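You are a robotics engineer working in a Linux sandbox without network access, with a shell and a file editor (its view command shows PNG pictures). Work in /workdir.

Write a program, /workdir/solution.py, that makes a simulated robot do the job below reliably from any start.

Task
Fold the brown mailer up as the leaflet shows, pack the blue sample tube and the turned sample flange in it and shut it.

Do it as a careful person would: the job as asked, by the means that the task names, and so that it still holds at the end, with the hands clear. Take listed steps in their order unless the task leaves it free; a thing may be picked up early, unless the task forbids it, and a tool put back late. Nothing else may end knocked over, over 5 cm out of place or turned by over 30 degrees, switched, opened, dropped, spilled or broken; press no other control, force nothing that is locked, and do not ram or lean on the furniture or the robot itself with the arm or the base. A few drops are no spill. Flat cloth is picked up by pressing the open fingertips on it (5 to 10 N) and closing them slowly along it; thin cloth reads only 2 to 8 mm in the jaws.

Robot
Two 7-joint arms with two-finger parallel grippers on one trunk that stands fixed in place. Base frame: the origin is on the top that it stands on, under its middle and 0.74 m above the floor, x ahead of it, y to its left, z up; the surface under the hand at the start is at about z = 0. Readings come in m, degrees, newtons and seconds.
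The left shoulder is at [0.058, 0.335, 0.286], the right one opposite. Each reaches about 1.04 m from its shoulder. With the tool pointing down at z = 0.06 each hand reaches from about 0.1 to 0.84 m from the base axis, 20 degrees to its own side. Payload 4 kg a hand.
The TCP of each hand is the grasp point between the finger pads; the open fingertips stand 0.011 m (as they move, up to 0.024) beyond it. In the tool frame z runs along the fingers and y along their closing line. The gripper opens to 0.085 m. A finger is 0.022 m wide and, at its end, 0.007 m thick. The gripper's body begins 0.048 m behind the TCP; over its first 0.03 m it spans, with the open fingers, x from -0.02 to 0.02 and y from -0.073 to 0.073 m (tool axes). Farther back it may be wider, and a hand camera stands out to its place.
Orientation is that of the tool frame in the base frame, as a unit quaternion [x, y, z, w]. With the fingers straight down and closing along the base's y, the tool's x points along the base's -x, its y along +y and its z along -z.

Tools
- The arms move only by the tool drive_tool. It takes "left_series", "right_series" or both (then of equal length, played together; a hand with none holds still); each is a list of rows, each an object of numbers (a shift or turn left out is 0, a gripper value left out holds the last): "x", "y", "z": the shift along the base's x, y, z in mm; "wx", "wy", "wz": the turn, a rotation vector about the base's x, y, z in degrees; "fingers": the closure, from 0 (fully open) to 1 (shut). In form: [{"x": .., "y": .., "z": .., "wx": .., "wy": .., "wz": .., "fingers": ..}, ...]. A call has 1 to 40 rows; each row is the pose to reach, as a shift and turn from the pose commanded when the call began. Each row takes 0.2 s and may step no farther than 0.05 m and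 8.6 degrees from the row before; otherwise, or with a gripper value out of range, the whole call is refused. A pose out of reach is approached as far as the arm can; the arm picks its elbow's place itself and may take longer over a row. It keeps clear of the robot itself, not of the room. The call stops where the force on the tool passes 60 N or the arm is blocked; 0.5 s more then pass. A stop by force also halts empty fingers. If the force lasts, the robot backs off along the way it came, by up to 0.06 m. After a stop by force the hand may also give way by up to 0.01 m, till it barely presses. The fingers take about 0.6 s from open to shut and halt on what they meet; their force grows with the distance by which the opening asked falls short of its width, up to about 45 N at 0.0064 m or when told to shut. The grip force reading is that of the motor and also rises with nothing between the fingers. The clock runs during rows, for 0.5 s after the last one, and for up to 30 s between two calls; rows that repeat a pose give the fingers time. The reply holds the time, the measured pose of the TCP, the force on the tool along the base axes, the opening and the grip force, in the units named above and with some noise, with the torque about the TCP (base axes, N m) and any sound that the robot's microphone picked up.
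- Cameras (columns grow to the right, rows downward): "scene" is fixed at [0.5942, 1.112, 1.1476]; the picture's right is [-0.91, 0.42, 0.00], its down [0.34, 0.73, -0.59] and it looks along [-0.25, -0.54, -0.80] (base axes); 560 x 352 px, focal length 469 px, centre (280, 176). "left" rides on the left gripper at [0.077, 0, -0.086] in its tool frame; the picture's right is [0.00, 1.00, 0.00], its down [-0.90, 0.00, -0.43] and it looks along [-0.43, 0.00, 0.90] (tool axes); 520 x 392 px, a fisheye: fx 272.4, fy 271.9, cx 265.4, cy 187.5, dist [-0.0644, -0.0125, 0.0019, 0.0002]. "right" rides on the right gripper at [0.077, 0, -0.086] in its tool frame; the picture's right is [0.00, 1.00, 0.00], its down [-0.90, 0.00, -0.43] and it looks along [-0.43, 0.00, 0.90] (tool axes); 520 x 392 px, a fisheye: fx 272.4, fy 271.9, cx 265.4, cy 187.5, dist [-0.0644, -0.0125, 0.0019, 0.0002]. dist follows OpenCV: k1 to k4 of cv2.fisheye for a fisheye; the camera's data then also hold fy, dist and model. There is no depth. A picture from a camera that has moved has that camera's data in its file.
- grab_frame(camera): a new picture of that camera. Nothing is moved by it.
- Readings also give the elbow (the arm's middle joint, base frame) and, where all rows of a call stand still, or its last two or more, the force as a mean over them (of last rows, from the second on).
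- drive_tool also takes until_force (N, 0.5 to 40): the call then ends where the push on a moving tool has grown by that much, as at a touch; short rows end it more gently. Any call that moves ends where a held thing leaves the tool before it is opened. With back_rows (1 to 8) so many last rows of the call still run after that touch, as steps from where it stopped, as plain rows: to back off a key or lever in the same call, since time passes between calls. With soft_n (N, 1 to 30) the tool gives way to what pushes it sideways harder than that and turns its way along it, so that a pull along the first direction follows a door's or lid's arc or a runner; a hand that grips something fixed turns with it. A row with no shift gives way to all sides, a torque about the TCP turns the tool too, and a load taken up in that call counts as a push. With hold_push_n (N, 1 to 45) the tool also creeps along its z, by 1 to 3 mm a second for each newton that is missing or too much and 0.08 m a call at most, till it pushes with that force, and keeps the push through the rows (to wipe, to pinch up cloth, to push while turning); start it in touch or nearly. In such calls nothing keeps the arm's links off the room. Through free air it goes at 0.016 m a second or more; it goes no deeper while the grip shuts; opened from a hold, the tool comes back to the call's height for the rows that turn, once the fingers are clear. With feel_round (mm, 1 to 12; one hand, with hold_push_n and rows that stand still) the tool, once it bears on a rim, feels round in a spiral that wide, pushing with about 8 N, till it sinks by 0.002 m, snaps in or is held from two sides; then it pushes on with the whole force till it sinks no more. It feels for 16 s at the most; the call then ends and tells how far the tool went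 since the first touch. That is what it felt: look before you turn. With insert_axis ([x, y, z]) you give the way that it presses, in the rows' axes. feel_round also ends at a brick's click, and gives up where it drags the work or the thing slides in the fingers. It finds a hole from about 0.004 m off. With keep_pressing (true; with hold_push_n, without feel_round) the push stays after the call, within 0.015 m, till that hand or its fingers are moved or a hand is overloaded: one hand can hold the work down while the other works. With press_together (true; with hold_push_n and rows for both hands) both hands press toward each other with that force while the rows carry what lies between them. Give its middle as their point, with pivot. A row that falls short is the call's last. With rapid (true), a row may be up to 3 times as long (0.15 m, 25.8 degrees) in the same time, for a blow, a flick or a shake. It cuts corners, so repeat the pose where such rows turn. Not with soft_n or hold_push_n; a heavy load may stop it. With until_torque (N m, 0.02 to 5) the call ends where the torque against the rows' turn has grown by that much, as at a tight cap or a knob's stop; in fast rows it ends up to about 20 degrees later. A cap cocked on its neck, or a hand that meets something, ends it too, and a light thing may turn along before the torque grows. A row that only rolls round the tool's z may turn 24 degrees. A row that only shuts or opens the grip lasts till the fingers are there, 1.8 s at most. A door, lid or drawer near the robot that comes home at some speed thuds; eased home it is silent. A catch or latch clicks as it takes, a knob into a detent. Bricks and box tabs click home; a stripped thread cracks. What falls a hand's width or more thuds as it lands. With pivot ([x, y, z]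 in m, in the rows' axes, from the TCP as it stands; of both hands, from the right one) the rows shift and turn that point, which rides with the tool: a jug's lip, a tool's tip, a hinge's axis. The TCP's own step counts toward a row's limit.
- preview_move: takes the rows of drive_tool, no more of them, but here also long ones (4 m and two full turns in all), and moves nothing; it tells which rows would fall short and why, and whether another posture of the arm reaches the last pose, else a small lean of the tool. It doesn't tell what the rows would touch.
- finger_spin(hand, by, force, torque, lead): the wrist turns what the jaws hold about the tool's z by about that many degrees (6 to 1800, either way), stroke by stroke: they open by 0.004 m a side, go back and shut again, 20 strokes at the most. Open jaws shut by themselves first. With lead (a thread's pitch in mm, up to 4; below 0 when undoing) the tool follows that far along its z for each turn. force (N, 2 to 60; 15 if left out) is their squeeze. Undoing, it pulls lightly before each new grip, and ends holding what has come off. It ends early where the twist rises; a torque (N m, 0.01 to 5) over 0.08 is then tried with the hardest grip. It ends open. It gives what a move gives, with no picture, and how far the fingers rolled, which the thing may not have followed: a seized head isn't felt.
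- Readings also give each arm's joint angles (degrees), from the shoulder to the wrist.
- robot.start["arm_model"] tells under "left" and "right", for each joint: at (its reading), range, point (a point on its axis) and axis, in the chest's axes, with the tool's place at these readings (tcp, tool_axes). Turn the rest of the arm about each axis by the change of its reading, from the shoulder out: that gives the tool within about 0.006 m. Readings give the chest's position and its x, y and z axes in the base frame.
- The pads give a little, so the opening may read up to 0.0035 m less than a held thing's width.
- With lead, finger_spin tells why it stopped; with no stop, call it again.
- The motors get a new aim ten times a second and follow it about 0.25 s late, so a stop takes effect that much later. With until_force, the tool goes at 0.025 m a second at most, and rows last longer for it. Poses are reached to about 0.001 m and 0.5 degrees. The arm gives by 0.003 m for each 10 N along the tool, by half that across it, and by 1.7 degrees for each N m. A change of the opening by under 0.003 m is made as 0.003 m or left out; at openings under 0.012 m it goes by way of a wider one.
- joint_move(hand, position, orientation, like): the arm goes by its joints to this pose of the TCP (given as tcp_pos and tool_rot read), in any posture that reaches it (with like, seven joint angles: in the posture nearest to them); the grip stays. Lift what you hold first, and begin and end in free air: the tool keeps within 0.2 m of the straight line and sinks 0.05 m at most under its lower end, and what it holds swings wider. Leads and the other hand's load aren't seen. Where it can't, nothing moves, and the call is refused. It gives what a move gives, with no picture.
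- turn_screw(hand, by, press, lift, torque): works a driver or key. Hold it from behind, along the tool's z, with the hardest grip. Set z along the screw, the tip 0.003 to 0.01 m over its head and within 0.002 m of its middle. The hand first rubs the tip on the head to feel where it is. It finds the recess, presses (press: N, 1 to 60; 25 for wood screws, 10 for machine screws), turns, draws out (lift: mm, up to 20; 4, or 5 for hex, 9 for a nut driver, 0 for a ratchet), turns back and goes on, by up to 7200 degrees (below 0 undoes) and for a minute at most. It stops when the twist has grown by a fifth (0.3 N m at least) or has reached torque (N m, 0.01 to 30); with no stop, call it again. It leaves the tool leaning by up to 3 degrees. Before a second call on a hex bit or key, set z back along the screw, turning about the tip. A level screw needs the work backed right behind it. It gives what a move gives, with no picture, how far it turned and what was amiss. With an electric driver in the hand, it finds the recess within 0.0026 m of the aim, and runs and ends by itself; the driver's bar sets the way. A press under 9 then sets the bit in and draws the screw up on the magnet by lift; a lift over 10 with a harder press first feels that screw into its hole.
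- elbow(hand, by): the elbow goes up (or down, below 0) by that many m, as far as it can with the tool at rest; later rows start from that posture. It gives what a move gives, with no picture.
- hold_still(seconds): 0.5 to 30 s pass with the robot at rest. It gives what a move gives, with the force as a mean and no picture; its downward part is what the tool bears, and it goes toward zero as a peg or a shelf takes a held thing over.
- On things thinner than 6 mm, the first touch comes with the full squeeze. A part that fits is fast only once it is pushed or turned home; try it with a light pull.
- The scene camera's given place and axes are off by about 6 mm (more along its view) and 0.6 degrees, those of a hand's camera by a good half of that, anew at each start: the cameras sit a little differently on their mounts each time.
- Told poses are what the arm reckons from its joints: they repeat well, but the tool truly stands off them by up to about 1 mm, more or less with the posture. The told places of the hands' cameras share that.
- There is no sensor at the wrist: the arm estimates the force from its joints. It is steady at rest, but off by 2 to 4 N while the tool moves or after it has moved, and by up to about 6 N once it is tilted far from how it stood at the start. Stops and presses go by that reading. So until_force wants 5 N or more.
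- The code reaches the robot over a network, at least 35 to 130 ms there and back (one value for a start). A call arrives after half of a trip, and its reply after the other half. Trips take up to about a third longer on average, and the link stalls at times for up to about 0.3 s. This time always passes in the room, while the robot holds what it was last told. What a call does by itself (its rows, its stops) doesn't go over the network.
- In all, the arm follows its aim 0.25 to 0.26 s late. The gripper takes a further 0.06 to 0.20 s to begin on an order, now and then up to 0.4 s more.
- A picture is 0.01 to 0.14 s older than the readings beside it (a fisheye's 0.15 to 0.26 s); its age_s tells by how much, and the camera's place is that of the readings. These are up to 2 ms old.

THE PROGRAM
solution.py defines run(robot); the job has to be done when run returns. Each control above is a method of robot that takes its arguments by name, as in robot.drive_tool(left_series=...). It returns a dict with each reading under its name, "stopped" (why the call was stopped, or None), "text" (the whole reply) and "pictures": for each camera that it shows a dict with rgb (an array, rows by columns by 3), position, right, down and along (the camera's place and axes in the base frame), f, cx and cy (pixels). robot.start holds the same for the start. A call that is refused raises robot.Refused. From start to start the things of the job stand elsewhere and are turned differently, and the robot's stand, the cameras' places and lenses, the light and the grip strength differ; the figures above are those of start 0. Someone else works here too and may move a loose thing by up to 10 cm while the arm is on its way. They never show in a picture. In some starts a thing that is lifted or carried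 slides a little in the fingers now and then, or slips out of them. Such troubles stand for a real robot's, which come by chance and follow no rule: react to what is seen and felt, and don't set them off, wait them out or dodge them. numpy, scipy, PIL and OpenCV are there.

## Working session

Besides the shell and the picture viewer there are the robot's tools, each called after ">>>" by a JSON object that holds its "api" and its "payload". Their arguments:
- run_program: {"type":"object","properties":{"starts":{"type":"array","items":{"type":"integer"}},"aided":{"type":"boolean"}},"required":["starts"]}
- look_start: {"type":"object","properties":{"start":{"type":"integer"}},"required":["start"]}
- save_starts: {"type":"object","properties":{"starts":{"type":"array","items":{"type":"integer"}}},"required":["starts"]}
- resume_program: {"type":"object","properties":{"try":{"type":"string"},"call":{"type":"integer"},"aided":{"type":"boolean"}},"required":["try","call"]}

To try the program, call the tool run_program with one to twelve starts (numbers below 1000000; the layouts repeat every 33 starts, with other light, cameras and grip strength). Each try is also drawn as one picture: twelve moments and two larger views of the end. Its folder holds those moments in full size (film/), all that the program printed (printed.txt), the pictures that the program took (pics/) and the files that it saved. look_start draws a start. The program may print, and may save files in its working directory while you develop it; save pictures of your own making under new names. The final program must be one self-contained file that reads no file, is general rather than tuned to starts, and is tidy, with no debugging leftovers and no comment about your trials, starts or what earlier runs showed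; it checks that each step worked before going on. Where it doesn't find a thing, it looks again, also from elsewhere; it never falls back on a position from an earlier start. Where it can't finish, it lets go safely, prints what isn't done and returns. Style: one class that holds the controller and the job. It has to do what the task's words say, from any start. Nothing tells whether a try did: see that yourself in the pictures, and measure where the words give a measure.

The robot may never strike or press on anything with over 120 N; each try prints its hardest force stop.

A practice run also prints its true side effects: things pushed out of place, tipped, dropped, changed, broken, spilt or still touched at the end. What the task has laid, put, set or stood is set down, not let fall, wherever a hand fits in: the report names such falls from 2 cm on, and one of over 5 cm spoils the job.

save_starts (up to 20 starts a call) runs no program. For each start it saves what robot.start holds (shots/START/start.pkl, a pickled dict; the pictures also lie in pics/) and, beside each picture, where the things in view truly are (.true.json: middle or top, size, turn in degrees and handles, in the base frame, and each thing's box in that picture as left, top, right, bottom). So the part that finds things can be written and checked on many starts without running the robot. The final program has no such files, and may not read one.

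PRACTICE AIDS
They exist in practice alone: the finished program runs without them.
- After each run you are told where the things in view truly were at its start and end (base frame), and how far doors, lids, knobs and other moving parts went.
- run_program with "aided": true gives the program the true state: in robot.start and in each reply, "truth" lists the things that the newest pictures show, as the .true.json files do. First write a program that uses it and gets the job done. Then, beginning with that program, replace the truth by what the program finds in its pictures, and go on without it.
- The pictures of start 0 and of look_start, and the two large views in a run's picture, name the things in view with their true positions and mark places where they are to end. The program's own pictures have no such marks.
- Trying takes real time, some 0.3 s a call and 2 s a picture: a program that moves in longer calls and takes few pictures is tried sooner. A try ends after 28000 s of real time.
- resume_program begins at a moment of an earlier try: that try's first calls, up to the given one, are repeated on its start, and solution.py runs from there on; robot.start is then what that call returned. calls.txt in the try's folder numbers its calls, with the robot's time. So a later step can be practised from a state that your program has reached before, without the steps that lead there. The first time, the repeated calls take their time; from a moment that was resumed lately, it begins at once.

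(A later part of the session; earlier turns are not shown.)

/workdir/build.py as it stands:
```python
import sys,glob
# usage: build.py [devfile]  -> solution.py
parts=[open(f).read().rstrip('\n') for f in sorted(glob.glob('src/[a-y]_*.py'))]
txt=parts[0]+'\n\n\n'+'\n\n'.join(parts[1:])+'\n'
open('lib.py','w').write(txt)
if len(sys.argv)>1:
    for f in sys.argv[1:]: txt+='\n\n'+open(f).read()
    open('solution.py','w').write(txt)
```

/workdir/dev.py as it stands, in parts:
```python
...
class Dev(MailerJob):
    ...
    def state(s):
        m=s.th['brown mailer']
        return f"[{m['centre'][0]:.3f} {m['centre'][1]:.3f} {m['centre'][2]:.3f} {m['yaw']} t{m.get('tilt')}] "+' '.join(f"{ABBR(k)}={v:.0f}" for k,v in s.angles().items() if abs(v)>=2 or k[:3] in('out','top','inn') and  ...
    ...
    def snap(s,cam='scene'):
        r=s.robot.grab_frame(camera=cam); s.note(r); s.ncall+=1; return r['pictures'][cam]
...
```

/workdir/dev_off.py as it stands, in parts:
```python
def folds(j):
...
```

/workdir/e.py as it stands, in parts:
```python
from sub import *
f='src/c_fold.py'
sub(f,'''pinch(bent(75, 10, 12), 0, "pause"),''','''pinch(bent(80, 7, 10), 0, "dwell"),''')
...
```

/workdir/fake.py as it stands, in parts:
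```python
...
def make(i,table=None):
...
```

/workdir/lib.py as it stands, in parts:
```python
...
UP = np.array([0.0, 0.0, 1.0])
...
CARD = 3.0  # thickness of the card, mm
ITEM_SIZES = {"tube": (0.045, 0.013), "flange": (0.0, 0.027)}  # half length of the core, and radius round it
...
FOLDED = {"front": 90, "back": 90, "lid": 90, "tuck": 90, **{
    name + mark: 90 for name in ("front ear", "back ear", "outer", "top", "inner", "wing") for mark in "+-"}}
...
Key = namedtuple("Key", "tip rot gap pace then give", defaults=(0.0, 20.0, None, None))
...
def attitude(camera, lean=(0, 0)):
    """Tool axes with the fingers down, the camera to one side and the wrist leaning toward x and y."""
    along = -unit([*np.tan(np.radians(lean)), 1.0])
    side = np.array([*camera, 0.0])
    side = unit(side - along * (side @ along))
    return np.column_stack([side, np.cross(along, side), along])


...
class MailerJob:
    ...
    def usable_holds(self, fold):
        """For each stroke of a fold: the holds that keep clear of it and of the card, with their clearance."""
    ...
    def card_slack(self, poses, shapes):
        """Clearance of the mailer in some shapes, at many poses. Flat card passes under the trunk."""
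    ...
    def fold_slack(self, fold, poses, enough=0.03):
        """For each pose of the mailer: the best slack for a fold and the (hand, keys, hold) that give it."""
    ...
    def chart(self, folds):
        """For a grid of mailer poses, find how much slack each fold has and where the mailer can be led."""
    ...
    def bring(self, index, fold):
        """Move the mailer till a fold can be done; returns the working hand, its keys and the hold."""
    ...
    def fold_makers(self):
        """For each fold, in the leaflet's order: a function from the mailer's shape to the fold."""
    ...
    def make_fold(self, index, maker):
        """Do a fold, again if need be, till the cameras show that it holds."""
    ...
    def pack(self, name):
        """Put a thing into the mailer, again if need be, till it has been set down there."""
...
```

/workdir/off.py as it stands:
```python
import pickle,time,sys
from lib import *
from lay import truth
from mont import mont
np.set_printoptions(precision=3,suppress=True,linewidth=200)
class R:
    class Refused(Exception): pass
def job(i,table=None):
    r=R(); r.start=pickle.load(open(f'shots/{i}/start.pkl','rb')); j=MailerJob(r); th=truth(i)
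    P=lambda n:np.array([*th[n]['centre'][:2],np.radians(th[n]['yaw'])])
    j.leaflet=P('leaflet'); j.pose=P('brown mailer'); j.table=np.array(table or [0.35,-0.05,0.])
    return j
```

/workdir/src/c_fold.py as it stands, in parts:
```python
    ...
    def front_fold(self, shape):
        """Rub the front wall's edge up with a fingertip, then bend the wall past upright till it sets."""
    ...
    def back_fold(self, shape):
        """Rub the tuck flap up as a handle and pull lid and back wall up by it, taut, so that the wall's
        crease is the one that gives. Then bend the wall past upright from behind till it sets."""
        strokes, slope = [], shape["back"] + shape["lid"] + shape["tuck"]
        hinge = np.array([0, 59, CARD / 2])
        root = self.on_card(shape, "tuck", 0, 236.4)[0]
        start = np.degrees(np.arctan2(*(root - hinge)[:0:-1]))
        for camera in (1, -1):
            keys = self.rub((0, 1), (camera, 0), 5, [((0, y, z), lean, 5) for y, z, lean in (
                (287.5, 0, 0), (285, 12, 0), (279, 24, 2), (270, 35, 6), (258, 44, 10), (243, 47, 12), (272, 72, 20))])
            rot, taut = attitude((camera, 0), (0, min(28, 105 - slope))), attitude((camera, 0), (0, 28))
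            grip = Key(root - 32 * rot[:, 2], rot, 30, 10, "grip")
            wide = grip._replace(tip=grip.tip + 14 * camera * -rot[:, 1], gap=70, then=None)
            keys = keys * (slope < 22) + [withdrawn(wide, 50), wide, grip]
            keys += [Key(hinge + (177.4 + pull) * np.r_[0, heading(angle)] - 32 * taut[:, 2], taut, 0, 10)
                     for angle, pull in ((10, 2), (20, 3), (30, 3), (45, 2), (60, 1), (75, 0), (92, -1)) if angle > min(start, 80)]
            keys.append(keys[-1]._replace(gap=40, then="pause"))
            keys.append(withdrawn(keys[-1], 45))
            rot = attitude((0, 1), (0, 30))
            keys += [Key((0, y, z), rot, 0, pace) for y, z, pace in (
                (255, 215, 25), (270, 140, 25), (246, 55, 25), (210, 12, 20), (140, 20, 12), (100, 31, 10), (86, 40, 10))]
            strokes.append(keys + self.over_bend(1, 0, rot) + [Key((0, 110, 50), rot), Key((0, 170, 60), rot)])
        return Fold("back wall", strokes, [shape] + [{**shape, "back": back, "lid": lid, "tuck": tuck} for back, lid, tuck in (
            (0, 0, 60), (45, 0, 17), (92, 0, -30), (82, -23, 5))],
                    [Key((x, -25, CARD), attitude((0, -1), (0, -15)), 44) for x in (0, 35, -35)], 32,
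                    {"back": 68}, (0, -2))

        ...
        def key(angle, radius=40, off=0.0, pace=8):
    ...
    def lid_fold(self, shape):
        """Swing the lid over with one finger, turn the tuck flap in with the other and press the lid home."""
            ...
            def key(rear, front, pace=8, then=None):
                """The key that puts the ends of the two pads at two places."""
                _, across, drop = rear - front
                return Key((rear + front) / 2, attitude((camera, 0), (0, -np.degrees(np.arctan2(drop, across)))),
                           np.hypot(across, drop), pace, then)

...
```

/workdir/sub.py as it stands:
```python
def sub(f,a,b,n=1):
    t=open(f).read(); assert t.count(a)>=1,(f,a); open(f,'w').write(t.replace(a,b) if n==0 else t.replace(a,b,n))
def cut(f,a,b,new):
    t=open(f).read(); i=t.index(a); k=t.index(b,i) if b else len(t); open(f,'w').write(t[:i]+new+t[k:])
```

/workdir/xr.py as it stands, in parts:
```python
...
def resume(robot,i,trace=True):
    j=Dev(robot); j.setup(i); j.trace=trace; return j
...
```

```bash
cd /workdir; cat src/f_items.py src/j_job.py dev.py xr.py x.py t9.py
```

```text
    # ---- The things to pack

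    @staticmethod
    def item_grip(name, lean):
        """The key, in a thing's own frame, at which the fingers hold it across its middle."""
        rot = attitude((1, 0), (lean, 0))
        return Key(np.array([-0.18 * lean, 0, 2 + 11 * abs(rot[2, 0])]), rot, ITEM_WIDTHS[name], 10)

    def grip_slack(self, hand, name, key, poses, spare):
        """Slack for holding a thing at many poses, with the fingers some mm wider than it.

        A thing may lie close to the trunk, so the safety margin round the arm may be used up for it.
        """
        position, rot = tool_pose(poses, key)
        positions = position + np.array([0.0, 0.07])[:, None, None] * UP
        rots = np.array([rot, rot])
        slack = self.reach(hand, positions, rots, key.gap + spare)[1]
        return np.minimum(self.joints(hand, positions, rots)[1], np.maximum(slack, 0.0075 + slack / 4)).min(0)

    def open_slack(self, name, key, poses, spare):
        """Clearance of the open hand at a thing from the standing card and from the other thing."""
        position, rot = tool_pose(poses, key)
        centres, radii = hand_balls(key.gap + spare)
        balls = position[:, None] + centres @ np.swapaxes(rot, -1, -2)
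        return (self.near_distance(name, balls) - radii).min(-1) + 0.008

    def near_distance(self, name, points):
        """Distance of points from the standing card and from the thing that is not the named one."""
        cloud = np.vstack([placed(self.pose, card_points(self.shape, 6)), 9 * UP])
        others = {other: pose for other, pose in self.items.items() if other != name}
        return np.minimum(cKDTree(cloud[cloud[:, 2] > 0.008]).query(points)[0], self.item_distance(points, others))

    def best_transfer(self, name, targets, costs):
        """(hand, key, pose as gripped, target) for taking a thing to one of some poses, or None."""
        turns = np.arange(0, 360, 180 if name == "tube" else 10)
        starts = self.items[name] + np.outer(np.radians(turns), UP)
        best = (np.inf, None)
        for lean in (0, 12, -12, 25, -25, 40, -40, 50, -50):
            key = self.item_grip(name, lean)
            room = self.open_slack(name, key, starts, SPARE)
            target_room = self.open_slack(name, key, targets, 8)
            for hand in HANDS:
                first = self.risk(np.minimum(self.grip_slack(hand, name, key, starts, SPARE), 2 * room + 0.008))
                last = self.risk(np.minimum(self.grip_slack(hand, name, key, targets, 8), 2 * target_room)) + costs
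                cost = first.min() + last.min() + 0.5 * abs(lean)
                if cost < best[0]:
                    best = (cost, (hand, key, starts[first.argmin()], targets[last.argmin()]))
        return best[1]

    def transfer(self, name, hand, key, start, target):
        """Pick a thing up and set it down at a pose."""
        spare = key._replace(gap=key.gap + SPARE)
        self.approach(hand, [raised(spare, 70), spare], start[None], start)
        self.refind(name, start, [self.grab(hand)])
        error = self.items[name] - start
        error[2] = wrap(2 * error[2]) / 2 * (name == "tube")
        if np.linalg.norm(error * [1, 1, 0.1]) > 0.015:
            raise Failed(f"the {name} is not where it was")
        start = start + error
        self.travel(hand, *tool_pose(start, raised(spare, 35)), spare.gap)
        position, rot = tool_pose(start, key)
        self.drive({hand: [(*tool_pose(start, spare), spare.gap, 0.01), (position, rot, key.gap + 4, 0.006)]})
        self.move(hand, gap=key.gap - 8)
        half, radius = ITEM_SIZES[name]
        body = np.outer(np.linspace(-half, half, 5), [1, 0, 0]) + 0.01 * UP
        self.load = hand, (placed(start, body) - position) @ rot, np.full(5, radius)
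        del self.items[name]
        try:
            self.move(hand, position + 0.012 * UP, pace=0.006)
            self.check_load(hand, name)
            self.move(hand, position + self.headroom(start) / 1000 * UP, pace=0.02)
            self.set_down(hand, name, key, target)
        except Failed:
            if not self.attempt_return(hand, name, key, start):
                self.load = None
                self.back_off()
                self.refind(name, np.r_[self.aim[hand][0][:2], start[2]])
            raise

    def attempt_return(self, hand, name, key, pose):
        """Put a thing that is still in the fingers back where it was; False if it is not."""
        try:
            self.check_load(hand, name)
            self.set_down(hand, name, key, pose)
            return True
        except Failed:
            return False

    def check_load(self, hand, name):
        if abs(self.opening(hand) - ITEM_WIDTHS[name] + 1) > 5:
            raise Failed(f"the {name} is not in the fingers")

    def in_mailer(self, pose):
        return (np.abs(local(self.pose, pose * [1, 1, 0])[:2]) < [0.09, 0.055]).all()

    def headroom(self, pose):
        """How many mm a thing is lifted over a pose before it is carried."""
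        return 85 if self.in_mailer(pose) else 30

    def set_down(self, hand, name, key, target):
        position, rot = tool_pose(target, key)
        position = position + self.in_mailer(target) * CARD / 1000 * UP
        self.approach(hand, [raised(key._replace(gap=self.gap[hand]), self.headroom(target)), key], target[None], target)
        self.check_load(hand, name)
        self.move(hand, position + 0.012 * UP, pace=0.015)
        self.check_load(hand, name)
        self.move(hand, position - 0.0015 * UP, pace=0.004)
        self.items[name], self.load = target, None
        self.move(hand, gap=key.gap + 8)
        self.move(hand, self.aim[hand][0] + 0.09 * UP, pace=0.02)
        self.move(hand, gap=OPEN)
        self.refind(name, target, [self.grab(hand)])

    def free_spots(self, name, swept):
        """Poses on the table where a thing can wait, and the cost of each: less away from the mailer's way."""
        spots = self.grid.reshape(*GRID, 3)[:, :, ::3].reshape(-1, 3)
        middles = spots * [1, 1, 0]
        others = {other: pose for other, pose in self.items.items() if other != name}
        reach = sum(ITEM_SIZES[name])
        room = np.minimum.reduce([self.table_margin(middles), self.room_distance(middles) - 0.02,
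                                  self.trunk_distance(middles) - 0.03, self.item_distance(middles, others) - 0.03]) - reach
        nearness = np.full(len(spots), np.inf)
        for poses, footprint in [(self.pose[None], self.footprint([self.shape]))] + swept:
            cloud = np.vstack(placed(poses, np.pad(footprint.data[::3], ((0, 0), (0, 1)))))
            distance = cKDTree(cloud).query(middles, distance_upper_bound=0.2)[0] - reach
            room = np.minimum(room, distance - 0.01) if nearness[0] == np.inf else room
            nearness = np.minimum(nearness, np.minimum(distance, 0.2))
        good = (room > 0.03) & (nearness > min(0.04, nearness[room > 0.03].max(initial=0) - 0.01))
        costs = (60 * np.linalg.norm(spots[:, :2] - self.items[name][:2], axis=1)
                 + 400 * np.maximum(0.12 - nearness, 0) + 400 * np.maximum(0.08 - room, 0))
        return spots[good], costs[good]

    def put_aside(self, name, swept):
        """Set a thing down on a free spot of the table that the mailer will not come near."""
        choice = self.best_transfer(name, *self.free_spots(name, swept))
        if choice is None:
            raise Failed(f"no hand can take the {name} out of the way")
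        self.transfer(name, *choice)

    def put_in(self, name):
        """Lay the tube aslant in one half of the mailer, or the flange beside it. A thing that no hand
        can take there is first laid where the other hand reaches it."""
        if name == "tube":
            places = np.array([(0.028 * side, 0, np.radians(slant + flip))
                               for side in (1, -1) for slant in (35, -35) for flip in (0, 180)])
        else:
            places = lattice((0.032, 0.024, 0), (0.004, 0.004, 1))
            places = np.vstack([places + np.pi / 2 * UP, places - np.pi / 2 * UP])
        targets = composed(self.pose, places)
        half, radius = ITEM_SIZES[name]
        room = self.near_distance(name, placed(targets, np.outer([-half, 0, half], [1, 0, 0]) + 0.01 * UP)).min(-1) - radius
        choice = self.best_transfer(name, targets, self.risk(3 * room + 0.003))
        if choice is None:
            spots, costs = self.free_spots(name, [])
            choice = self.best_transfer(name, spots, costs + 400 * np.linalg.norm(spots[:, :2] - self.pose[:2], axis=1))
        if choice is None:
            raise Failed(f"no hand can take the {name} to the mailer")
        self.transfer(name, *choice)
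    # ---- The job

    def fold_makers(self):
        """For each fold, in the leaflet's order: a function from the mailer's shape to the fold."""
        wall = self.wall_grips((-40, -65))
        return [self.front_fold, self.back_fold,
                *(partial(self.ear_fold, side=side, sign=sign) for sign in (-1, 1) for side in (1, -1)),
                partial(self.side_fold, side=-1, holds=self.holds([(45, -5), (62, -5)], 45)),
                partial(self.lock_fold, side=-1, holds=self.ear_grips(1)),
                partial(self.side_fold, side=1, holds=wall), partial(self.lock_fold, side=1, holds=wall),
                partial(self.wing_fold, side=1), partial(self.wing_fold, side=-1), self.tuck_fold, self.lid_fold]

    def make_fold(self, index, maker):
        """Do a fold, again if need be, till the cameras show that it holds."""
        for _ in range(3):
            fold = maker(self.shape)
            if fold.name.startswith("inner wall") and self.shape["front"] < 82:
                self.bring(index, fold)
                self.attempt(self.lead, np.array([self.pose, self.pose]))
                self.locate()
            self.attempt(self.perform, fold, *self.bring(index, fold))
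            self.locate(fold.least)
            if all(self.shape[name] > least for name, least in fold.least.items()):
                return
        raise Failed(f"the {fold.name} does not stay folded")

    def pack(self, name):
        """Put a thing into the mailer, again if need be, till it has been set down there."""
        for _ in range(6):
            done = self.attempt(self.put_in, name)
            self.locate()
            if done and self.in_mailer(self.items[name]):
                return
        raise Failed(f"the {name} cannot be put into the mailer")

    def work(self):
        self.survey()
        makers, folds = self.fold_makers(), []
        for maker in makers:
            folds.append(maker(folds[-1].shapes[-1] if folds else self.shape))
        self.chart(folds)
        for index, maker in enumerate(makers[:-1]):
            self.make_fold(index, maker)
        self.bring(len(folds) - 1, self.lid_fold(self.shape))
        for name in ITEM_SIZES:
            self.pack(name)
        self.items = {}
        self.make_fold(len(folds) - 1, self.lid_fold)
import pickle, time
np.set_printoptions(precision=3,suppress=True,linewidth=200)
SHORT={'front wall':'front','back wall':'back','lid':'lid','tuck flap':'tuck','left front ear':'front ear-','right front ear':'front ear+','left back ear':'back ear-','right back ear':'back ear+','left outer wall':'outer-','left wall top':'top-','left inner wall':'inner-','right outer wall':'outer+','right wall top':'top+','right inner wall':'inner+','left lid wing':'wing-','right lid wing':'wing+'}
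ABBR=lambda k:''.join(w[0] for w in k.rstrip('+-').split())+(k[-1] if k[-1] in '+-' else '') if k not in('tuck','lid') else k
L=lambda v:','.join(str(int(x)) for x in np.round(v))
class Dev(MailerJob):
    def __init__(s,robot,table=(0.35,-0.05,0.)):
        if 'arm_model' not in robot.start:
            robot.start['arm_model']=ARM_MODEL
        if 'pictures' not in robot.start or not all(h in robot.start['pictures'] for h in HANDS):
            robot.start['pictures']={h:robot.grab_frame(camera=h)['pictures'][h] for h in HANDS}
        super().__init__(robot); s.th={}; s.note(robot.start); s.table=np.array(table); s.ncall=0; s.trace=False; s.said=[]
        for h in HANDS: s.gap[h]=min(OPEN,max(0,s.opening(h)))
    def note(s,rep):
        for t in rep.get('truth') or []: s.th[t['name']]=t
    def call(s,control,**kw):
        r=super().call(control,**kw); s.note(r); s.ncall+=1
        with open('log.txt','a') as f:
            f.write(f"{s.ncall} {control} t{r['clock']} {[ (k,len(v)) for k,v in kw.items() if k.endswith('series')]} stop={r['stopped']}\n")
            for h in HANDS:
                if (h+'_series' in kw or h==s.holder) and 'brown mailer' in s.th:
                    P=s.tpose('brown mailer'); p,R=s.measured(h); B=spin(P[2])
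                    f.write(f"    {h[0]} tip {L(local(P,p+R[:,2]*tip_reach(max(0,s.opening(h)))/1000)*1000)} z{L(R[:,2]@B*100)} F{L(s.force(h)@B)} op{s.opening(h):.1f} ff{r[h+'_finger_force']:.0f} q{L(r[h+'_joint angles'])}\n")
            if 'brown mailer' in s.th: f.write('    '+s.state()+'\n')
        extra=[l for l in r['text'].splitlines() if any(w in l.lower() for w in('click','thud','sound','crack','stopped'))]
        if extra: s.log('   !!',' | '.join(extra)[:160])
        return r
    def tpose(s,n): t=s.th[n]; return np.array([*t['centre'][:2],np.radians(t['yaw'])])
    def angles(s): return {v:s.th['brown mailer '+k]['now'] for k,v in SHORT.items() if 'brown mailer '+k in s.th}
    def sync(s):
        s.pose=s.tpose('brown mailer')
        if 'leaflet' in s.th: s.leaflet=s.tpose('leaflet')
    def state(s):
        m=s.th['brown mailer']
        return f"[{m['centre'][0]:.3f} {m['centre'][1]:.3f} {m['centre'][2]:.3f} {m['yaw']} t{m.get('tilt')}] "+' '.join(f"{ABBR(k)}={v:.0f}" for k,v in s.angles().items() if abs(v)>=2 or k[:3] in('out','top','inn') and s.trace)
    def tip(s,h):
        p,R=s.measured(h); return local(s.pose,p+R[:,2]*tip_reach(max(0,s.opening(h)))/1000)*1000
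    def say(s,h,txt=''):
        now=s.state().split(); new=[w for w in now if w not in s.said]; s.said=now
        print(f"{s.ncall}",txt,L(s.tip(h)),'op%.0f'%s.opening(h),'F',L(s.force(h)@spin(s.pose[2])),'H%.0f'%s.force(OTHER[h])[2],' '.join(new))
    def snap(s,cam='scene'):
        r=s.robot.grab_frame(camera=cam); s.note(r); s.ncall+=1; return r['pictures'][cam]
ARM_MODEL={'left': {'at': [7.13, 23.69, -30.42, 92.24, 12.74, 67.53, 139.65], 'range': [[-175.0, 175.0], [-126.0, 126.0], [-175.0, 175.0], [2.0, 145.0], [-175.0, 175.0], [-117.0, 117.0], [-175.0, 175.0]], 'point': [[0.06, 0.33, -0.1283], [0.0607, 0.3353, 0.0], [0.1453, 0.3312, 0.1927], [0.2256, 0.3156, 0.3866], [0.3688, 0.1859, 0.3083], [0.4434, 0.1224, 0.2678], [0.4433, 0.1223, 0.1004]], 'axis': [[0.0, 0.0, -1.0], [0.1241, 0.9923, 0.0], [0.3987, -0.0499, 0.9157], [0.5671, 0.7981, -0.2034], [0.7046, -0.598, -0.382], [0.6472, 0.7623, 0.0003], [0.0004, 0.0001, -1.0]], 'slides': [False, False, False, False, False, False, False], 'tcp': [0.4434, 0.1223, -0.0417], 'tool_axes': [[-1.0, -0.0004, -0.0004], [-0.0004, 1.0, 0.0001], [0.0004, 0.0001, -1.0]]}, 'right': {'at': [121.11, -31.62, 74.22, 100.91, 30.32, 88.72, 129.78], 'range': [[-175.0, 175.0], [-126.0, 126.0], [-175.0, 175.0], [2.0, 145.0], [-175.0, 175.0], [-117.0, 117.0], [-175.0, 175.0]], 'point': [[0.06, -0.33, -0.1283], [0.0646, -0.3272, 0.0], [0.1271, -0.4184, 0.1792], [0.1799, -0.5092, 0.3616], [0.3091, -0.3456, 0.3604], [0.3768, -0.2641, 0.3581], [0.3768, -0.2639, 0.1907]], 'axis': [[0.0, 0.0, 1.0], [-0.8561, -0.5167, 0.0], [-0.2709, 0.4488, -0.8516], [-0.6563, 0.5611, 0.5045], [-0.6402, -0.7679, 0.0212], [-0.7681, 0.6403, -0.0003], [-0.001, -0.0007, 1.0]], 'slides': [False, False, False, False, False, False, False], 'tcp': [0.377, -0.2638, 0.0486],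 'tool_axes': [[-1.0, 0.0006, -0.001], [0.0006, 1.0, 0.0007], [0.001, 0.0007, -1.0]]}}
def _setup(s,i,holding=None):
    s.table=np.array(TABLES[i%33]); s.clutter=np.maximum(np.linalg.norm(TABLE_CELLS-[0.19,0.56,0],axis=-1)-0.04,0)
    s.snap('scene'); s.items={k:s.tpose(n) for k,n in NAMES.items() if n in s.th}
    s.sync(); s.shape.update(s.angles())
Dev.setup=_setup
TABLES=[[0.384, 0.224, -0.775], [0.347, -0.153, 0.003], [0.355, 0.032, -0.012], [0.343, -0.255, 0.017], [0.338, 0.147, -0.014], [0.377, 0.157, -0.768], [0.432, 0.217, -0.79], [0.352, 0.185, -0.024], [0.443, 0.211, -0.775], [0.428, 0.195, -0.785], [0.427, 0.218, -0.773], [0.305, 0.095, 0.017], [0.411, 0.207, -0.797], [0.29, 0.185, 0.0], [0.372, 0.174, -0.789], [0.352, -0.155, 0.002], [0.348, -0.056, -0.002], [0.361, 0.05, 0.0], [0.342, 0.145, -0.799], [0.365, 0.131, -0.778], [0.357, -0.06, -0.002], [0.354, 0.238, -0.001], [0.347, 0.203, -0.795], [0.305, 0.288, -0.003], [0.349, 0.159, -0.008], [0.369, 0.257, -0.856], [0.35, 0.045, -0.001], [0.43, 0.207, -0.774], [0.351, 0.141, -0.779], [0.338, 0.17, 0.0], [0.37, 0.219, -0.792], [0.355, 0.2, -0.78], [0.425, 0.201, -0.785]]
def _locate(s,creases=()):
    s.tag='locate %d '%s.ncall+','.join(creases); V=[]
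    for _ in range(2): V+=s.look(placed(s.pose,card_points(s.shape,20,False)),V)
    if creases:
        F=panel_frames(s.shape); V+=s.look(placed(s.pose,np.vstack([panel_points(n,15,False)@F[n][0].T+F[n][1] for n in creases])/1000),V)
    s.grab('scene'); s.tag=None
    old=s.pose.copy(); s.sync(); s.shape={**s.shape,**s.angles()}; d=s.pose-old
    s.log('  at',L(np.r_[d[:2]@spin(old[2])[:2,:2]*1000,np.degrees(wrap(d[2]))]),s.changes())
Dev.locate=_locate
def _log(s,*a):
    with open('steps.txt','a') as f: print(s.ncall,f"t{s.reading['clock']:.0f}",*a,file=f)
Dev.log=_log
def _changes(s):
    a=s.angles(); old=s.__dict__.setdefault('told',{}); new={k:v for k,v in a.items() if abs(v-old.get(k,0))>=4}; old.update(new)
    return ' '.join(f"{ABBR(k)}={v:.0f}" for k,v in new.items())
Dev.changes=_changes
def _glance(s,hand):
    s.tag='glance'; s.grab(hand); s.tag=None
    d=s.tpose('brown mailer')-s.pose
    if np.linalg.norm(d[:2])>0.006: raise Failed('the mailer has moved '+L(d[:2]*1000))
Dev.glance=_glance
def _stroke(s,hand,keys):
    if not s.trace or len(keys)<4: return MailerJob.stroke(s,hand,keys)
    drive=s.drive; n=[0,0]
    def one(ways,**o):
        if len(ways)>1 or n[1]: return drive(ways,**o)
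        for h,w in ways.items():
            for g in w:
                n[1]=1; ok=drive({h:[g]},**o); n[0]+=1; n[1]=0
                s.say(h,f"k{n[0]}{np.round(local(s.pose,g[0]+g[1][:,2]*tip_reach(g[2])/1000)*1000).astype(int).tolist()}".replace(' ',''))
                if not ok: return False
        return True
    s.drive=one
    try: MailerJob.stroke(s,hand,keys)
    finally: del s.drive
Dev.stroke=_stroke
NAMES={'tube':'blue sample tube','flange':'turned sample flange'}
def _refind(s,name,near,views=()):
    s.tag='refind '+name; msg=''
    try:
        MailerJob.refind(s,name,near,views); d=s.items[name]-s.tpose(NAMES[name]); msg=L(np.r_[d[:2]*1000,np.degrees(wrap(2*d[2]))/2*(name=='tube')])
    except Failed: msg='LOST'
    s.tag=None; s.log('  refind',name,msg); s.items[name]=s.tpose(NAMES[name])
Dev.refind=_refind
def _push(s,h,k,i,w,t): s.log('push' if i is not None else 'rub',h,L(k.tip),len(w),w[-1]); return MailerJob.push(s,h,k,i,w,t)
def _lead(s,w): s.log('lead',w[-1]); return MailerJob.lead(s,w)
def _transfer(s,n,h,k,a,t): s.log('transfer',n,h,L(k.rot[:,2]*100),a,t); return MailerJob.transfer(s,n,h,k,a,t)
def _perform(s,f,w,k,h):
    s.log(f.name.upper(),w,s.pose,'slack %.3f'%s.fold_slack(f,s.pose[None])[0][0],'k',L(k[0].tip),'hold',L(h.tip),L(h.rot[:,0]*100),L(h.rot[:,2]*100)); return MailerJob.perform(s,f,w,k,h)
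Dev.push,Dev.lead,Dev.transfer,Dev.perform=_push,_lead,_transfer,_perform
def _attempt(s,action,*a):
    try: action(*a); return True
    except Failed as e:
        s.log('TROUBLE',e,s.reading['stopped']); s.back_off(); return False
Dev.attempt=_attempt
def _view(s,camera,picture):
    n=s.__dict__['nview']=s.__dict__.get('nview',0)+1
    rec={'camera':camera,'picture':{**picture,'rgb':cv2.imencode('.png',picture['rgb'])[1]},'reading':{k:v for k,v in s.reading.items() if k not in('pictures','truth','text','arm_model')},'gap':dict(s.gap),'truth':dict(s.th),'tag':s.__dict__.get('tag'),'pose':s.pose,'shape':dict(s.shape),'call':s.ncall,'items':dict(s.items)}
    pickle.dump(rec,open(f'view{n:03d}.pkl','wb'))
    return MailerJob.view(s,camera,picture)
Dev.view=_view
def _grab(s,camera): return s.view(camera,s.snap(camera))
Dev.grab=_grab
import os,resource,traceback
def resume(robot,i,trace=True):
    j=Dev(robot); j.setup(i); j.trace=trace; return j
def one(j,fold):
    (slack,),(choice,)=j.fold_slack(fold,j.pose[None]); print(fold.name,'slack %.3f'%slack)
    j.attempt(j.perform,fold,*choice); j.snap(); j.sync(); j.shape.update(j.angles()); print(j.state())
def run(robot):
    j=resume(robot,2); one(j,j.back_fold(j.shape))
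from fake import *
i=int(sys.argv[1]); j=make(i); folds=[]
for m in j.fold_makers(): folds.append(m(folds[-1].shapes[-1] if folds else {}))
j.chart(folds); P=j.plan(0,ITEM_COST); ims=[]
def draw(val,lab):
    im=cv2.resize(val[::-1,::-1],None,fx=8,fy=8,interpolation=0); im=cv2.applyColorMap(np.clip(im,0,255).astype(np.uint8),cv2.COLORMAP_JET)
    Q=lambda p:tuple((np.array([22.5,12.5])*8-local(j.table,np.array([p[0],p[1],0]))[1::-1]/0.03*8).astype(int).tolist())
    for p in (*j.shoulder.values(),(0,0)): cv2.circle(im,Q(p),15,(255,255,255))
    cv2.polylines(im,[np.array([Q(p) for p in placed(j.leaflet,box_rim(.21,.0965,0,.02))])],True,(255,255,255))
    for p in placed(j.pose,card_points({},20,False)): cv2.circle(im,Q(p),1,(200,200,200))
    return im
for f,s,p in zip(folds,j.stages,P):
    print(f.name,'cells>3mm',(s.slack>0.003).sum(),'>15',(s.slack>0.015).sum(),'>25',(s.slack>0.025).sum(),'free',(s.free>0.008).sum(),'here finite',np.isfinite(p.here).sum(),'min %.0f'%p.here.min(),'moved finite',np.isfinite(p.moved).sum())
    n=(s.slack.reshape(GRID)>0.008).sum(-1); ims.append(draw(np.where(n>0,60+n*10,0).astype(float),f.name))
mont(ims,4,'v/m.png',1,[f.name for f in folds]); print(P[0].moved[j.cell(j.pose)],j.card_slack(j.pose[None],[{}]))
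```

```bash
cd /workdir; export OMP_NUM_THREADS=1; cat fake.py | head -70; sed -i 's/folds\[-1\].shapes\[-1\] if folds else {}/folds[-1].shapes[-1] if folds else j.shape/' t9.py; python build.py dev.py xr.py x.py; time python t9.py 2
```

```text
"""kinematic stand-in for offline planning tests"""
from off import *
from kin import Arm
class Fake:
    class Refused(Exception): pass
    def __init__(s,i):
        s.start=pickle.load(open(f'shots/{i}/start.pkl','rb')); st=s.start
        s.arm={h:Arm(st['arm_model'][h],np.array(st['chest position'])) for h in HANDS}
        s.q={h:np.radians(st[h+'_joint angles']) for h in HANDS}
        s.cmd={h:(np.array(st[h+'_tcp_pos']),Rotation.from_quat(st[h+'_tool_rot']).as_matrix()) for h in HANDS}
        s.gap={h:85. for h in HANDS}; s.t=0; s.width=0; s.worst=0; s.job=None; s.warn=[]
    def ik(s,h,p,R,n=3):
        a=s.arm[h]; q=s.q[h]
        for _ in range(n):
            x,Q,P,A=a.fk(q); e=np.r_[p-x,Rotation.from_matrix(R@Q.T).as_rotvec()]; J=np.r_[np.cross(A,x-P).T,A.T]
            q=q+J.T@np.linalg.solve(J@J.T+1e-6*np.eye(6),e)
        over=np.maximum(q-a.lim[:,1],a.lim[:,0]-q)
        if over.max()>0: s.warn.append((round(s.t),h,int(over.argmax())+1,round(np.degrees(over.max()))))
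        s.q[h]=q
    def reply(s):
        r={'clock':s.t,'stopped':None,'text':''}
        for h in HANDS:
            p,R=s.cmd[h]; deep=max(0,0.002+0.011*abs(R[2,0])-(p+R[:,2]*tip_reach(s.gap[h])/1000)[2])
            r[h+'_tcp_pos']=p+deep*UP*0; r[h+'_tool_rot']=Rotation.from_matrix(R).as_quat(); r[h+'_wrist_force']=[0,0,3000*deep]
            r[h+'_opening']=max(s.gap[h],s.width)/1000; r[h+'_finger_force']=20.; r[h+'_joint angles']=np.degrees(s.q[h]); r[h+'_elbow']=s.arm[h].fk(s.q[h])[2][3]
        return r
    def drive_tool(s,**kw):
        for h in HANDS:
            rows=kw.get(h+'_series')
            if not rows: continue
            assert 1<=len(rows)<=40; p0,R0=s.cmd[h]
            for r in rows:
                p=p0+np.array([r['x'],r['y'],r['z']])/1000; R=Rotation.from_rotvec([r['wx'],r['wy'],r['wz']],degrees=True).as_matrix()@R0
                assert np.linalg.norm(p-s.cmd[h][0])<=0.05 and Rotation.from_matrix(R@s.cmd[h][1].T).magnitude()<=np.radians(8.6)
                s.ik(h,p,R,2); s.cmd[h]=(p,R); s.gap[h]=85*(1-r['fingers'])
            n=len(rows)
        s.t+=0.2*n+0.6; return s.reply()
    def hold_still(s,seconds): s.t+=seconds; return s.reply()
    def canon(s,h):
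        a=s.job.joints(h,*s.cmd[h])[0]; side=1 if h=='left' else -1
        s.q[h]=np.array([-side*a[0],a[1],0,a[2],side*a[3],a[4],side*a[5]]); s.ik(h,*s.cmd[h])
    def elbow(s,hand,by): s.canon(hand); s.t+=1.5; return s.reply()
    def joint_move(s,hand,position,orientation,like): s.canon(hand); s.t+=6; return s.reply()
class Off(MailerJob):
    verbose=True
    def log(s,*a):
        if s.verbose: print(f't{s.robot.t:.0f} c{time.process_time():.0f}',*a,flush=True)
    def survey(s): pass
    def grab(s,c):
        if c=='scene': return None
        p,R=s.aim[c]; return {'axes':R@s.eye[c][1],'camera':c}
    def locate(s,creases=()):
        V=[]
        for _ in range(2 if creases else 1): V+=s.look(placed(s.pose,card_points(s.shape,20,False)),V)
        if not V: s.log('NO VIEW')
    def refind(s,name,near,views=()): s.items.setdefault(name,near)
    def check_load(s,*a): pass
    def feel_edge(s,*a): pass
    def bear_on(s,hand,key,force): s.move(hand,tool_pose(s.pose,key)[0])
    def opening(s,h): return max(3,s.gap[h])
    def back_off(s): s.log('BACK OFF'); super().back_off()
    def perform(s,f,w,k,h): s.log(f.name,w,'slack %.3f'%s.fold_slack(f,s.pose[None])[0][0]); super().perform(f,w,k,h)
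    def push(s,h,k,i,w,t): s.log('push' if i is not None else 'rub',h,np.round(k.tip),w[-1]); super().push(h,k,i,w,t); s.pose=s.pose+s.random.normal(size=3)*[0.001,0.001,0.003]*len(w)*1.2
    def lead(s,w): s.log('lead',w[-1]); super().lead(w)
    def transfer(s,n,h,k,a,t): s.log('set',n,h,k.rot[:,2],t,'in' if s.in_mailer(t) else '',L(local(s.pose,t*[1,1,0])*1000),round(np.degrees(wrap(t[2]-s.pose[2])))); return super().transfer(n,h,k,a,t)
L=lambda v:','.join(str(int(x)) for x in np.round(v))
def make(i,table=None):
    import json
    table=table or json.load(open('tables.json'))[str(i)]
    r=Fake(i); j=Off(r); r.job=j; th=truth(i)
front wall cells>3mm 2314 >15 1182 >25 358 free 10796 here finite 2227 min 87 moved finite 10833
back wall cells>3mm 356 >15 137 >25 0 free 6456 here finite 307 min 87 moved finite 6464
front ear+ cells>3mm 997 >15 529 >25 319 free 6680 here finite 904 min 81 moved finite 6666
front ear- cells>3mm 992 >15 566 >25 319 free 6916 here finite 915 min 54 moved finite 6903
back ear+ cells>3mm 2018 >15 1241 >25 510 free 7219 here finite 1806 min 54 moved finite 7213
back ear- cells>3mm 2087 >15 1279 >25 518 free 7302 here finite 1780 min 54 moved finite 7304
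side wall- cells>3mm 928 >15 523 >25 214 free 7407 here finite 801 min 54 moved finite 7417
inner wall- cells>3mm 1154 >15 651 >25 343 free 8488 here finite 1110 min 50 moved finite 8501
side wall+ cells>3mm 658 >15 359 >25 186 free 9427 here finite 630 min 44 moved finite 9426
inner wall+ cells>3mm 1373 >15 823 >25 481 free 10580 here finite 1312 min 40 moved finite 10572
wing+ cells>3mm 1296 >15 841 >25 575 free 11189 here finite 1070 min 11 moved finite 11176
wing- cells>3mm 1442 >15 941 >25 653 free 11637 here finite 1146 min 0 moved finite 11632
tuck flap cells>3mm 4625 >15 3229 >25 2271 free 12080 here finite 4478 min 0 moved finite 12110
lid cells>3mm 1314 >15 651 >25 276 free 11773 here finite 1314 min 0 moved finite 11819
268.2883266050826 [0.047]
real	0m27.709s
user	0m26.595s
sys	0m1.104s
```

View /workdir/v/m.png

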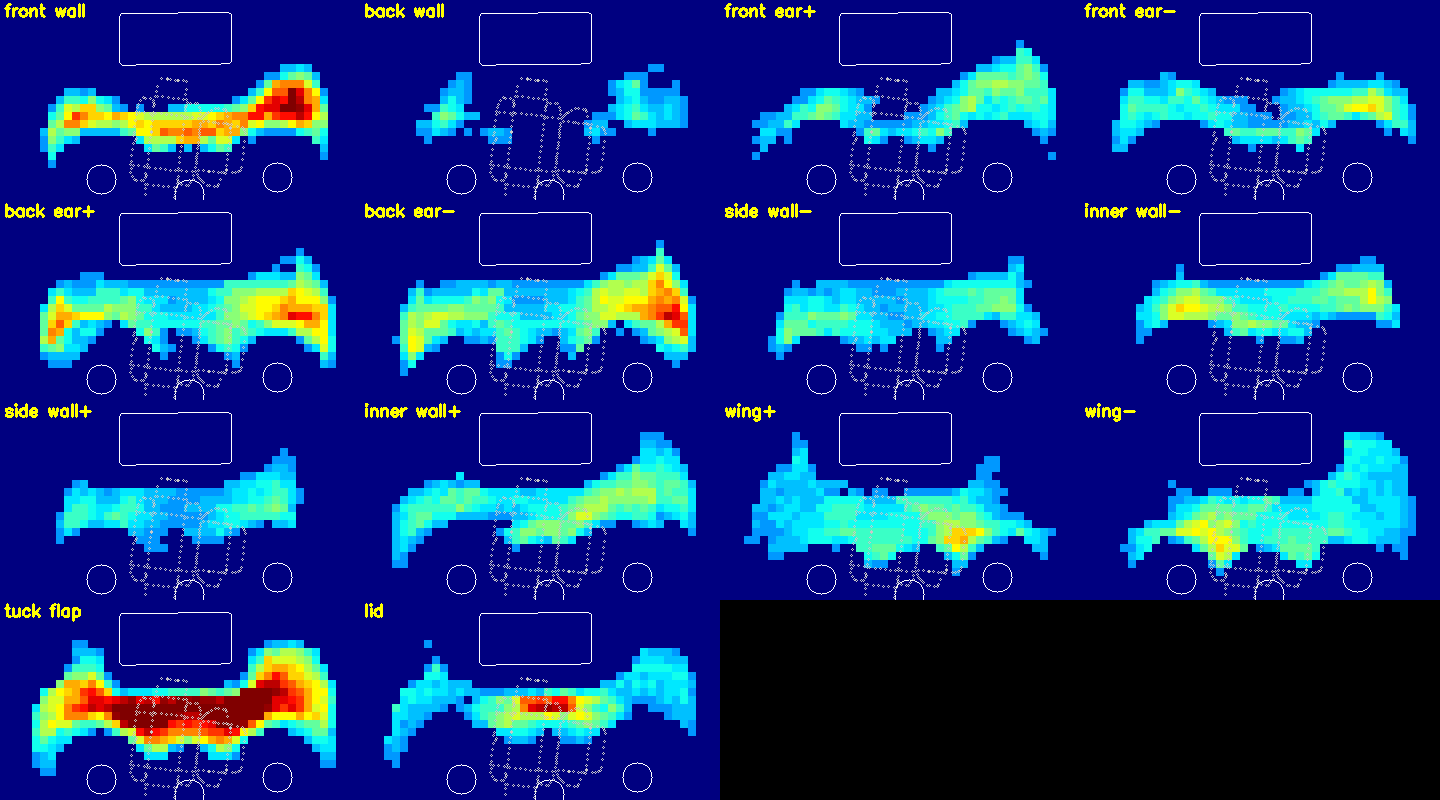

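```bash
cd /workdir; export OMP_NUM_THREADS=1; cat > t18.py <<'E'
from fake import *
for i in (2,0):
    j=make(i); f0=j.front_fold(j.shape); j.chart([f0]); f=j.back_fold(f0.shapes[-1])
    near=j.card_slack(j.grid,f.shapes)>0.003; G=j.grid[near]; print('card ok',near.sum())
    def cnt(strokes,lab,holds=None):
        g=f._replace(strokes=strokes,holds=holds or f.holds); s=j.fold_slack(g,G)[0]; print(i,lab,(s>0.003).sum(),(s>0.015).sum(),(s>0.022).sum(), [ (len(h),max([c for _,c in h],default=0).round(3)) for h in j.usable_holds(g)])
    K=f.strokes; n=[k for k,key in enumerate(K[0]) if key.then=='pause'][0]+2
    cnt(K,'all'); cnt([k[:9] for k in K],'rub'); cnt([k[:n] for k in K],'rub+pull'); cnt([k[n:] for k in K],'overbend')
    side=[k[:n]+[q._replace(rot=attitude((c,0),(0,30))) for q in k[n:]] for k,c in zip(K,(1,-1))]
    cnt(side,'sideways'); cnt(side+K,'both')
    H=f.holds+[Key((x,-25,CARD),attitude((0,-1),(l,-15)),44) for x,l in ((35,20),(-35,-20),(35,-20),(-35,20))]
    cnt(side+K,'both+leaning holds',H)
    H2=H+[Key((x,-14,CARD),attitude((c,0),(0,-22)),44) for x in (0,) for c in (1,-1)]
    cnt(side+K,'both+sideways holds',H2)
E
python t18.py
```

```text
card ok 4142
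2 all 357 137 62 [(3, np.float64(0.022)), (3, np.float64(0.022))]
2 rub 679 328 206 [(3, np.float64(0.022)), (3, np.float64(0.022))]
2 rub+pull 370 146 69 [(3, np.float64(0.022)), (3, np.float64(0.022))]
2 overbend 542 260 165 [(3, np.float64(0.022)), (3, np.float64(0.022))]
2 sideways 358 137 62 [(3, np.float64(0.022)), (3, np.float64(0.022))]
2 both 358 137 62 [(3, np.float64(0.022)), (3, np.float64(0.022)), (3, np.float64(0.022)), (3, np.float64(0.022))]
2 both+leaning holds 483 137 62 [(7, np.float64(0.022)), (7, np.float64(0.022)), (7, np.float64(0.022)), (7, np.float64(0.022))]
2 both+sideways holds 483 137 62 [(7, np.float64(0.022)), (7, np.float64(0.022)), (7, np.float64(0.022)), (7, np.float64(0.022))]
card ok 5512
0 all 164 79 48 [(3, np.float64(0.022)), (3, np.float64(0.022))]
0 rub 412 239 171 [(3, np.float64(0.022)), (3, np.float64(0.022))]
0 rub+pull 188 89 51 [(3, np.float64(0.022)), (3, np.float64(0.022))]
0 overbend 247 140 90 [(3, np.float64(0.022)), (3, np.float64(0.022))]
0 sideways 165 81 48 [(3, np.float64(0.022)), (3, np.float64(0.022))]
0 both 165 81 48 [(3, np.float64(0.022)), (3, np.float64(0.022)), (3, np.float64(0.022)), (3, np.float64(0.022))]
0 both+leaning holds 270 81 48 [(7, np.float64(0.022)), (7, np.float64(0.022)), (7, np.float64(0.022)), (7, np.float64(0.022))]
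0 both+sideways holds 270 81 48 [(7, np.float64(0.022)), (7, np.float64(0.022)), (7, np.float64(0.022)), (7, np.float64(0.022))]
```

```bash
cd /workdir; export OMP_NUM_THREADS=1; python - <<'E'
from sub import *
sub('src/c_fold.py','''            rot = attitude((0, 1), (0, 30))
            keys += [Key((0, y, z), rot, 0, pace) for y, z, pace in (''','''            rot = attitude((camera, 0), (0, 30))
            keys += [Key((0, y, z), rot, 0, pace) for y, z, pace in (''')
sub('src/c_fold.py','''[Key((x, -25, CARD), attitude((0, -1), (0, -15)), 44) for x in (0, 35, -35)], 32,
                    {"back": 68}, (0, -2))''','''[Key((x, -25, CARD), attitude((0, -1), (lean, -15)), 44) for lean in (0, 20, -20) for x in (0, 35, -35)],
                    32, {"back": 68}, (0, -2))''')
E
cat >> xr.py <<'E'
def go(robot,i,first,last,trace=True):
    j=resume(robot,i,trace); makers=j.fold_makers(); folds=[]; flat=dict.fromkeys(FOLDED,0.)
    for m in makers: folds.append(m(folds[-1].shapes[-1] if folds else flat))
    j.chart(folds)
    try:
        for n in range(first,min(last,13)): j.make_fold(n,makers[n])
        if last>13:
            j.bring(13,j.lid_fold(j.shape))
            for name in ITEM_SIZES: j.pack(name)
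            j.items={}; j.make_fold(13,j.lid_fold)
    except Failed as e: j.log('GAVE UP',e)
    j.snap(); j.log('END',j.state()); print(open('steps.txt').read())
E
cat > x.py <<'E'
def run(robot): go(robot,2,1,2)
E
python build.py dev.py xr.py x.py; grep -n "" runs/051_start2/calls.txt | sed -n 92,104p; cat runs/051_start2/steps.txt | tail -12
```

```text
92:92 194.4 s drive_tool
93:93 196.4 s drive_tool
94:94 196.4 s grab_frame
95:95 198.7 s drive_tool
96:96 198.8 s grab_frame
97:97 202.7 s drive_tool
98:98 202.8 s grab_frame
99:99 202.9 s grab_frame
100:100 208.3 s drive_tool
101:101 212.3 s drive_tool
102:102 216.1 s drive_tool
103:103 217.2 s elbow
104:104 217.9 s drive_tool
210 t386    !! stops so far: 1, the hardest at 60 N
211 t387    !! stops so far: 1, the hardest at 60 N
211 t387 TROUBLE the right hand does not find the edge of the card None
212 t389    !! stops so far: 1, the hardest at 60 N
213 t391    !! stops so far: 1, the hardest at 60 N
214 t394    !! stops so far: 1, the hardest at 60 N
215 t395    !! stops so far: 1, the hardest at 60 N
217 t398    !! stops so far: 1, the hardest at 60 N
218 t399    !! stops so far: 1, the hardest at 60 N
220 t403    !! stops so far: 1, the hardest at 60 N
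222 t403   at -1,28,0 
222 t403 FAILED the back wall does not stay folded [0.389 -0.327 0.002 152.0 t0] f=80 b=31 lid=4 tuck=29 fe-=-13 fe+=-13
```

>>> {"api": "resume_program", "payload": {"try": "051_start2", "call": 99, "aided": true}}

```text
start 2: the program crashed; ended at 203 s after 3 calls; force stops 0; side effects: none; picture: runs/053_start2/film.png
truly, at the start (base frame, m): brown mailer middle [0.199, 0.087, 0.002], turned 173.0 degrees; blue sample tube middle [0.227, 0.312, 0.01], turned 176.0 degrees; brown mailer inside top [0.198, 0.083, 0.003], turned 173.0 degrees; turned sample flange middle [0.067, -0.211, 0.009], turned -105.0 degrees; brown mailer left wall top middle [0.368, 0.068, 0.002], turned to 0.0 degrees (shut 90.0, open 0.0); brown mailer left inner wall middle [0.402, 0.064, 0.002], turned to 0.0 degrees (shut 90.0, open 0.0); brown mailer left outer wall middle [0.333, 0.072, 0.002], turned to -0.0 degrees (shut 90.0, open 0.0); leaflet middle [0.585, 0.046, 0.133], turned -90.0 degrees; brown mailer left back ear middle [0.314, -0.016, 0.002], turned to 0.0 degrees (shut 90.0, open 0.0); brown mailer left front ear middle [0.334, 0.162, 0.002], turned to -0.0 degrees (shut 90.0, open 0.0); brown mailer left lid wing middle [0.293, -0.105, 0.002], turned to 0.0 degrees (shut 90.0, open 0.0); tape measure middle [0.54, 0.61, 0.033], turned -120.0 degrees; brown mailer back wall middle [0.188, -0.003, 0.002], turned to -0.0 degrees (shut 90.0, open 0.0); brown mailer front wall middle [0.209, 0.177, 0.002], turned to 0.0 degrees (shut 90.0, open 0.0); brown mailer lid middle [0.178, -0.091, 0.002], turned to -0.0 degrees (shut 90.0, open 0.0); brown mailer tuck flap middle [0.168, -0.176, 0.002], turned to -0.0 degrees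 (shut 90.0, open 0.0)
truly, at the end (base frame, m): brown mailer middle [0.237, -0.027, 0.002], turned 137.0 degrees; blue sample tube middle [0.227, 0.312, 0.01], turned 176.0 degrees; brown mailer inside top [0.234, -0.03, 0.003], turned 137.0 degrees; turned sample flange middle [0.026, -0.592, 0.009], turned -160.0 degrees; brown mailer front wall middle [0.278, 0.017, 0.033], turned to 86.3 degrees (shut 90.0, open 0.0); brown mailer left front ear middle [0.374, -0.065, 0.031], turned to -12.8 degrees (shut 90.0, open 0.0); brown mailer left outer wall middle [0.335, -0.12, 0.002], turned to 0.0 degrees (shut 90.0, open 0.0); brown mailer left wall top middle [0.36, -0.144, 0.002], turned to -0.0 degrees (shut 90.0, open 0.0); brown mailer back wall middle [0.174, -0.093, 0.002], turned to 0.0 degrees (shut 90.0, open 0.0); brown mailer left back ear middle [0.267, -0.179, 0.002], turned to 0.2 degrees (shut 90.0, open 0.0); brown mailer left inner wall middle [0.385, -0.167, 0.002], turned to 0.1 degrees (shut 90.0, open 0.0); brown mailer right front ear middle [0.191, 0.107, 0.031], turned to -12.8 degrees (shut 90.0, open 0.0); brown mailer right outer wall middle [0.138, 0.065, 0.002], turned to 0.0 degrees (shut 90.0, open 0.0); brown mailer lid middle [0.113, -0.158, 0.002], turned to -0.0 degrees (shut 90.0, open 0.0); brown mailer left lid wing middle [0.197, -0.237, 0.002], turned to 0.1 degrees (shut 90.0, open 0.0); brown mailer right back ear middle [0.084, -0.005, 0.002], turned to 0.0 degrees (shut 90.0, open 0.0)
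truly, parts that move: brown mailer left wall top turns from 90 (shut) to 0 (open) degrees: 0 at the start, 0 to 0 on the way, -0 at the end; brown mailer left inner wall turns from 90 (shut) to 0 (open) degrees: 0 at the start, 0 to 0.1 on the way, 0.1 at the end; brown mailer left outer wall turns from 90 (shut) to 0 (open) degrees: -0 at the start, -0 to -0 on the way, 0 at the end; brown mailer left back ear turns from 90 (shut) to 0 (open) degrees: 0 at the start, 0 to 0.2 on the way, 0.2 at the end; brown mailer left front ear turns from 90 (shut) to 0 (open) degrees: -0 at the start, -27.9 to 0.2 on the way, -12.8 at the end; brown mailer left lid wing turns from 90 (shut) to 0 (open) degrees: 0 at the start, 0 to 0.1 on the way, 0.1 at the end; brown mailer back wall turns from 90 (shut) to 0 (open) degrees: -0 at the start, -0 to -0 on the way, 0 at the end; brown mailer front wall turns from 90 (shut) to 0 (open) degrees: 0 at the start, 0 to 147.1 on the way, 86.3 at the end
Traceback (most recent call last):
  File "solution.py", line 2062, in run
    def run(robot): go(robot,2,1,2)
                    ~~^^^^^^^^^^^^^
  File "solution.py", line 2051, in go
    j.chart(folds)
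    ~~~~~~~^^^^^^^
  File "solution.py", line 1138, in chart
    near = self.card_slack(self.grid, [FOLDED]) > 0
           ~~~~~~~~~~~~~~~^^^^^^^^^^^^^^^^^^^^^
  File "solution.py", line 1058, in card_slack
    slack[part] = np.minimum(slack[part], self.room_distance(points).min(-1))
                                          ~~~~~~~~~~~~~~~~~~^^^^^^^^
  File "solution.py", line 400, in room_distance
    along, depth, height = np.moveaxis(local(self.leaflet, points), -1, 0)
                                       ~~~~~^^^^^^^^^^^^^^^^^^^^^^
  File "solution.py", line 201, in local
    return (points - np.array([pose[0], pose[1], 0.0])) @ spin(pose[2])
                               ~~~~^^^
TypeError: 'NoneType' object is not subscriptable
```

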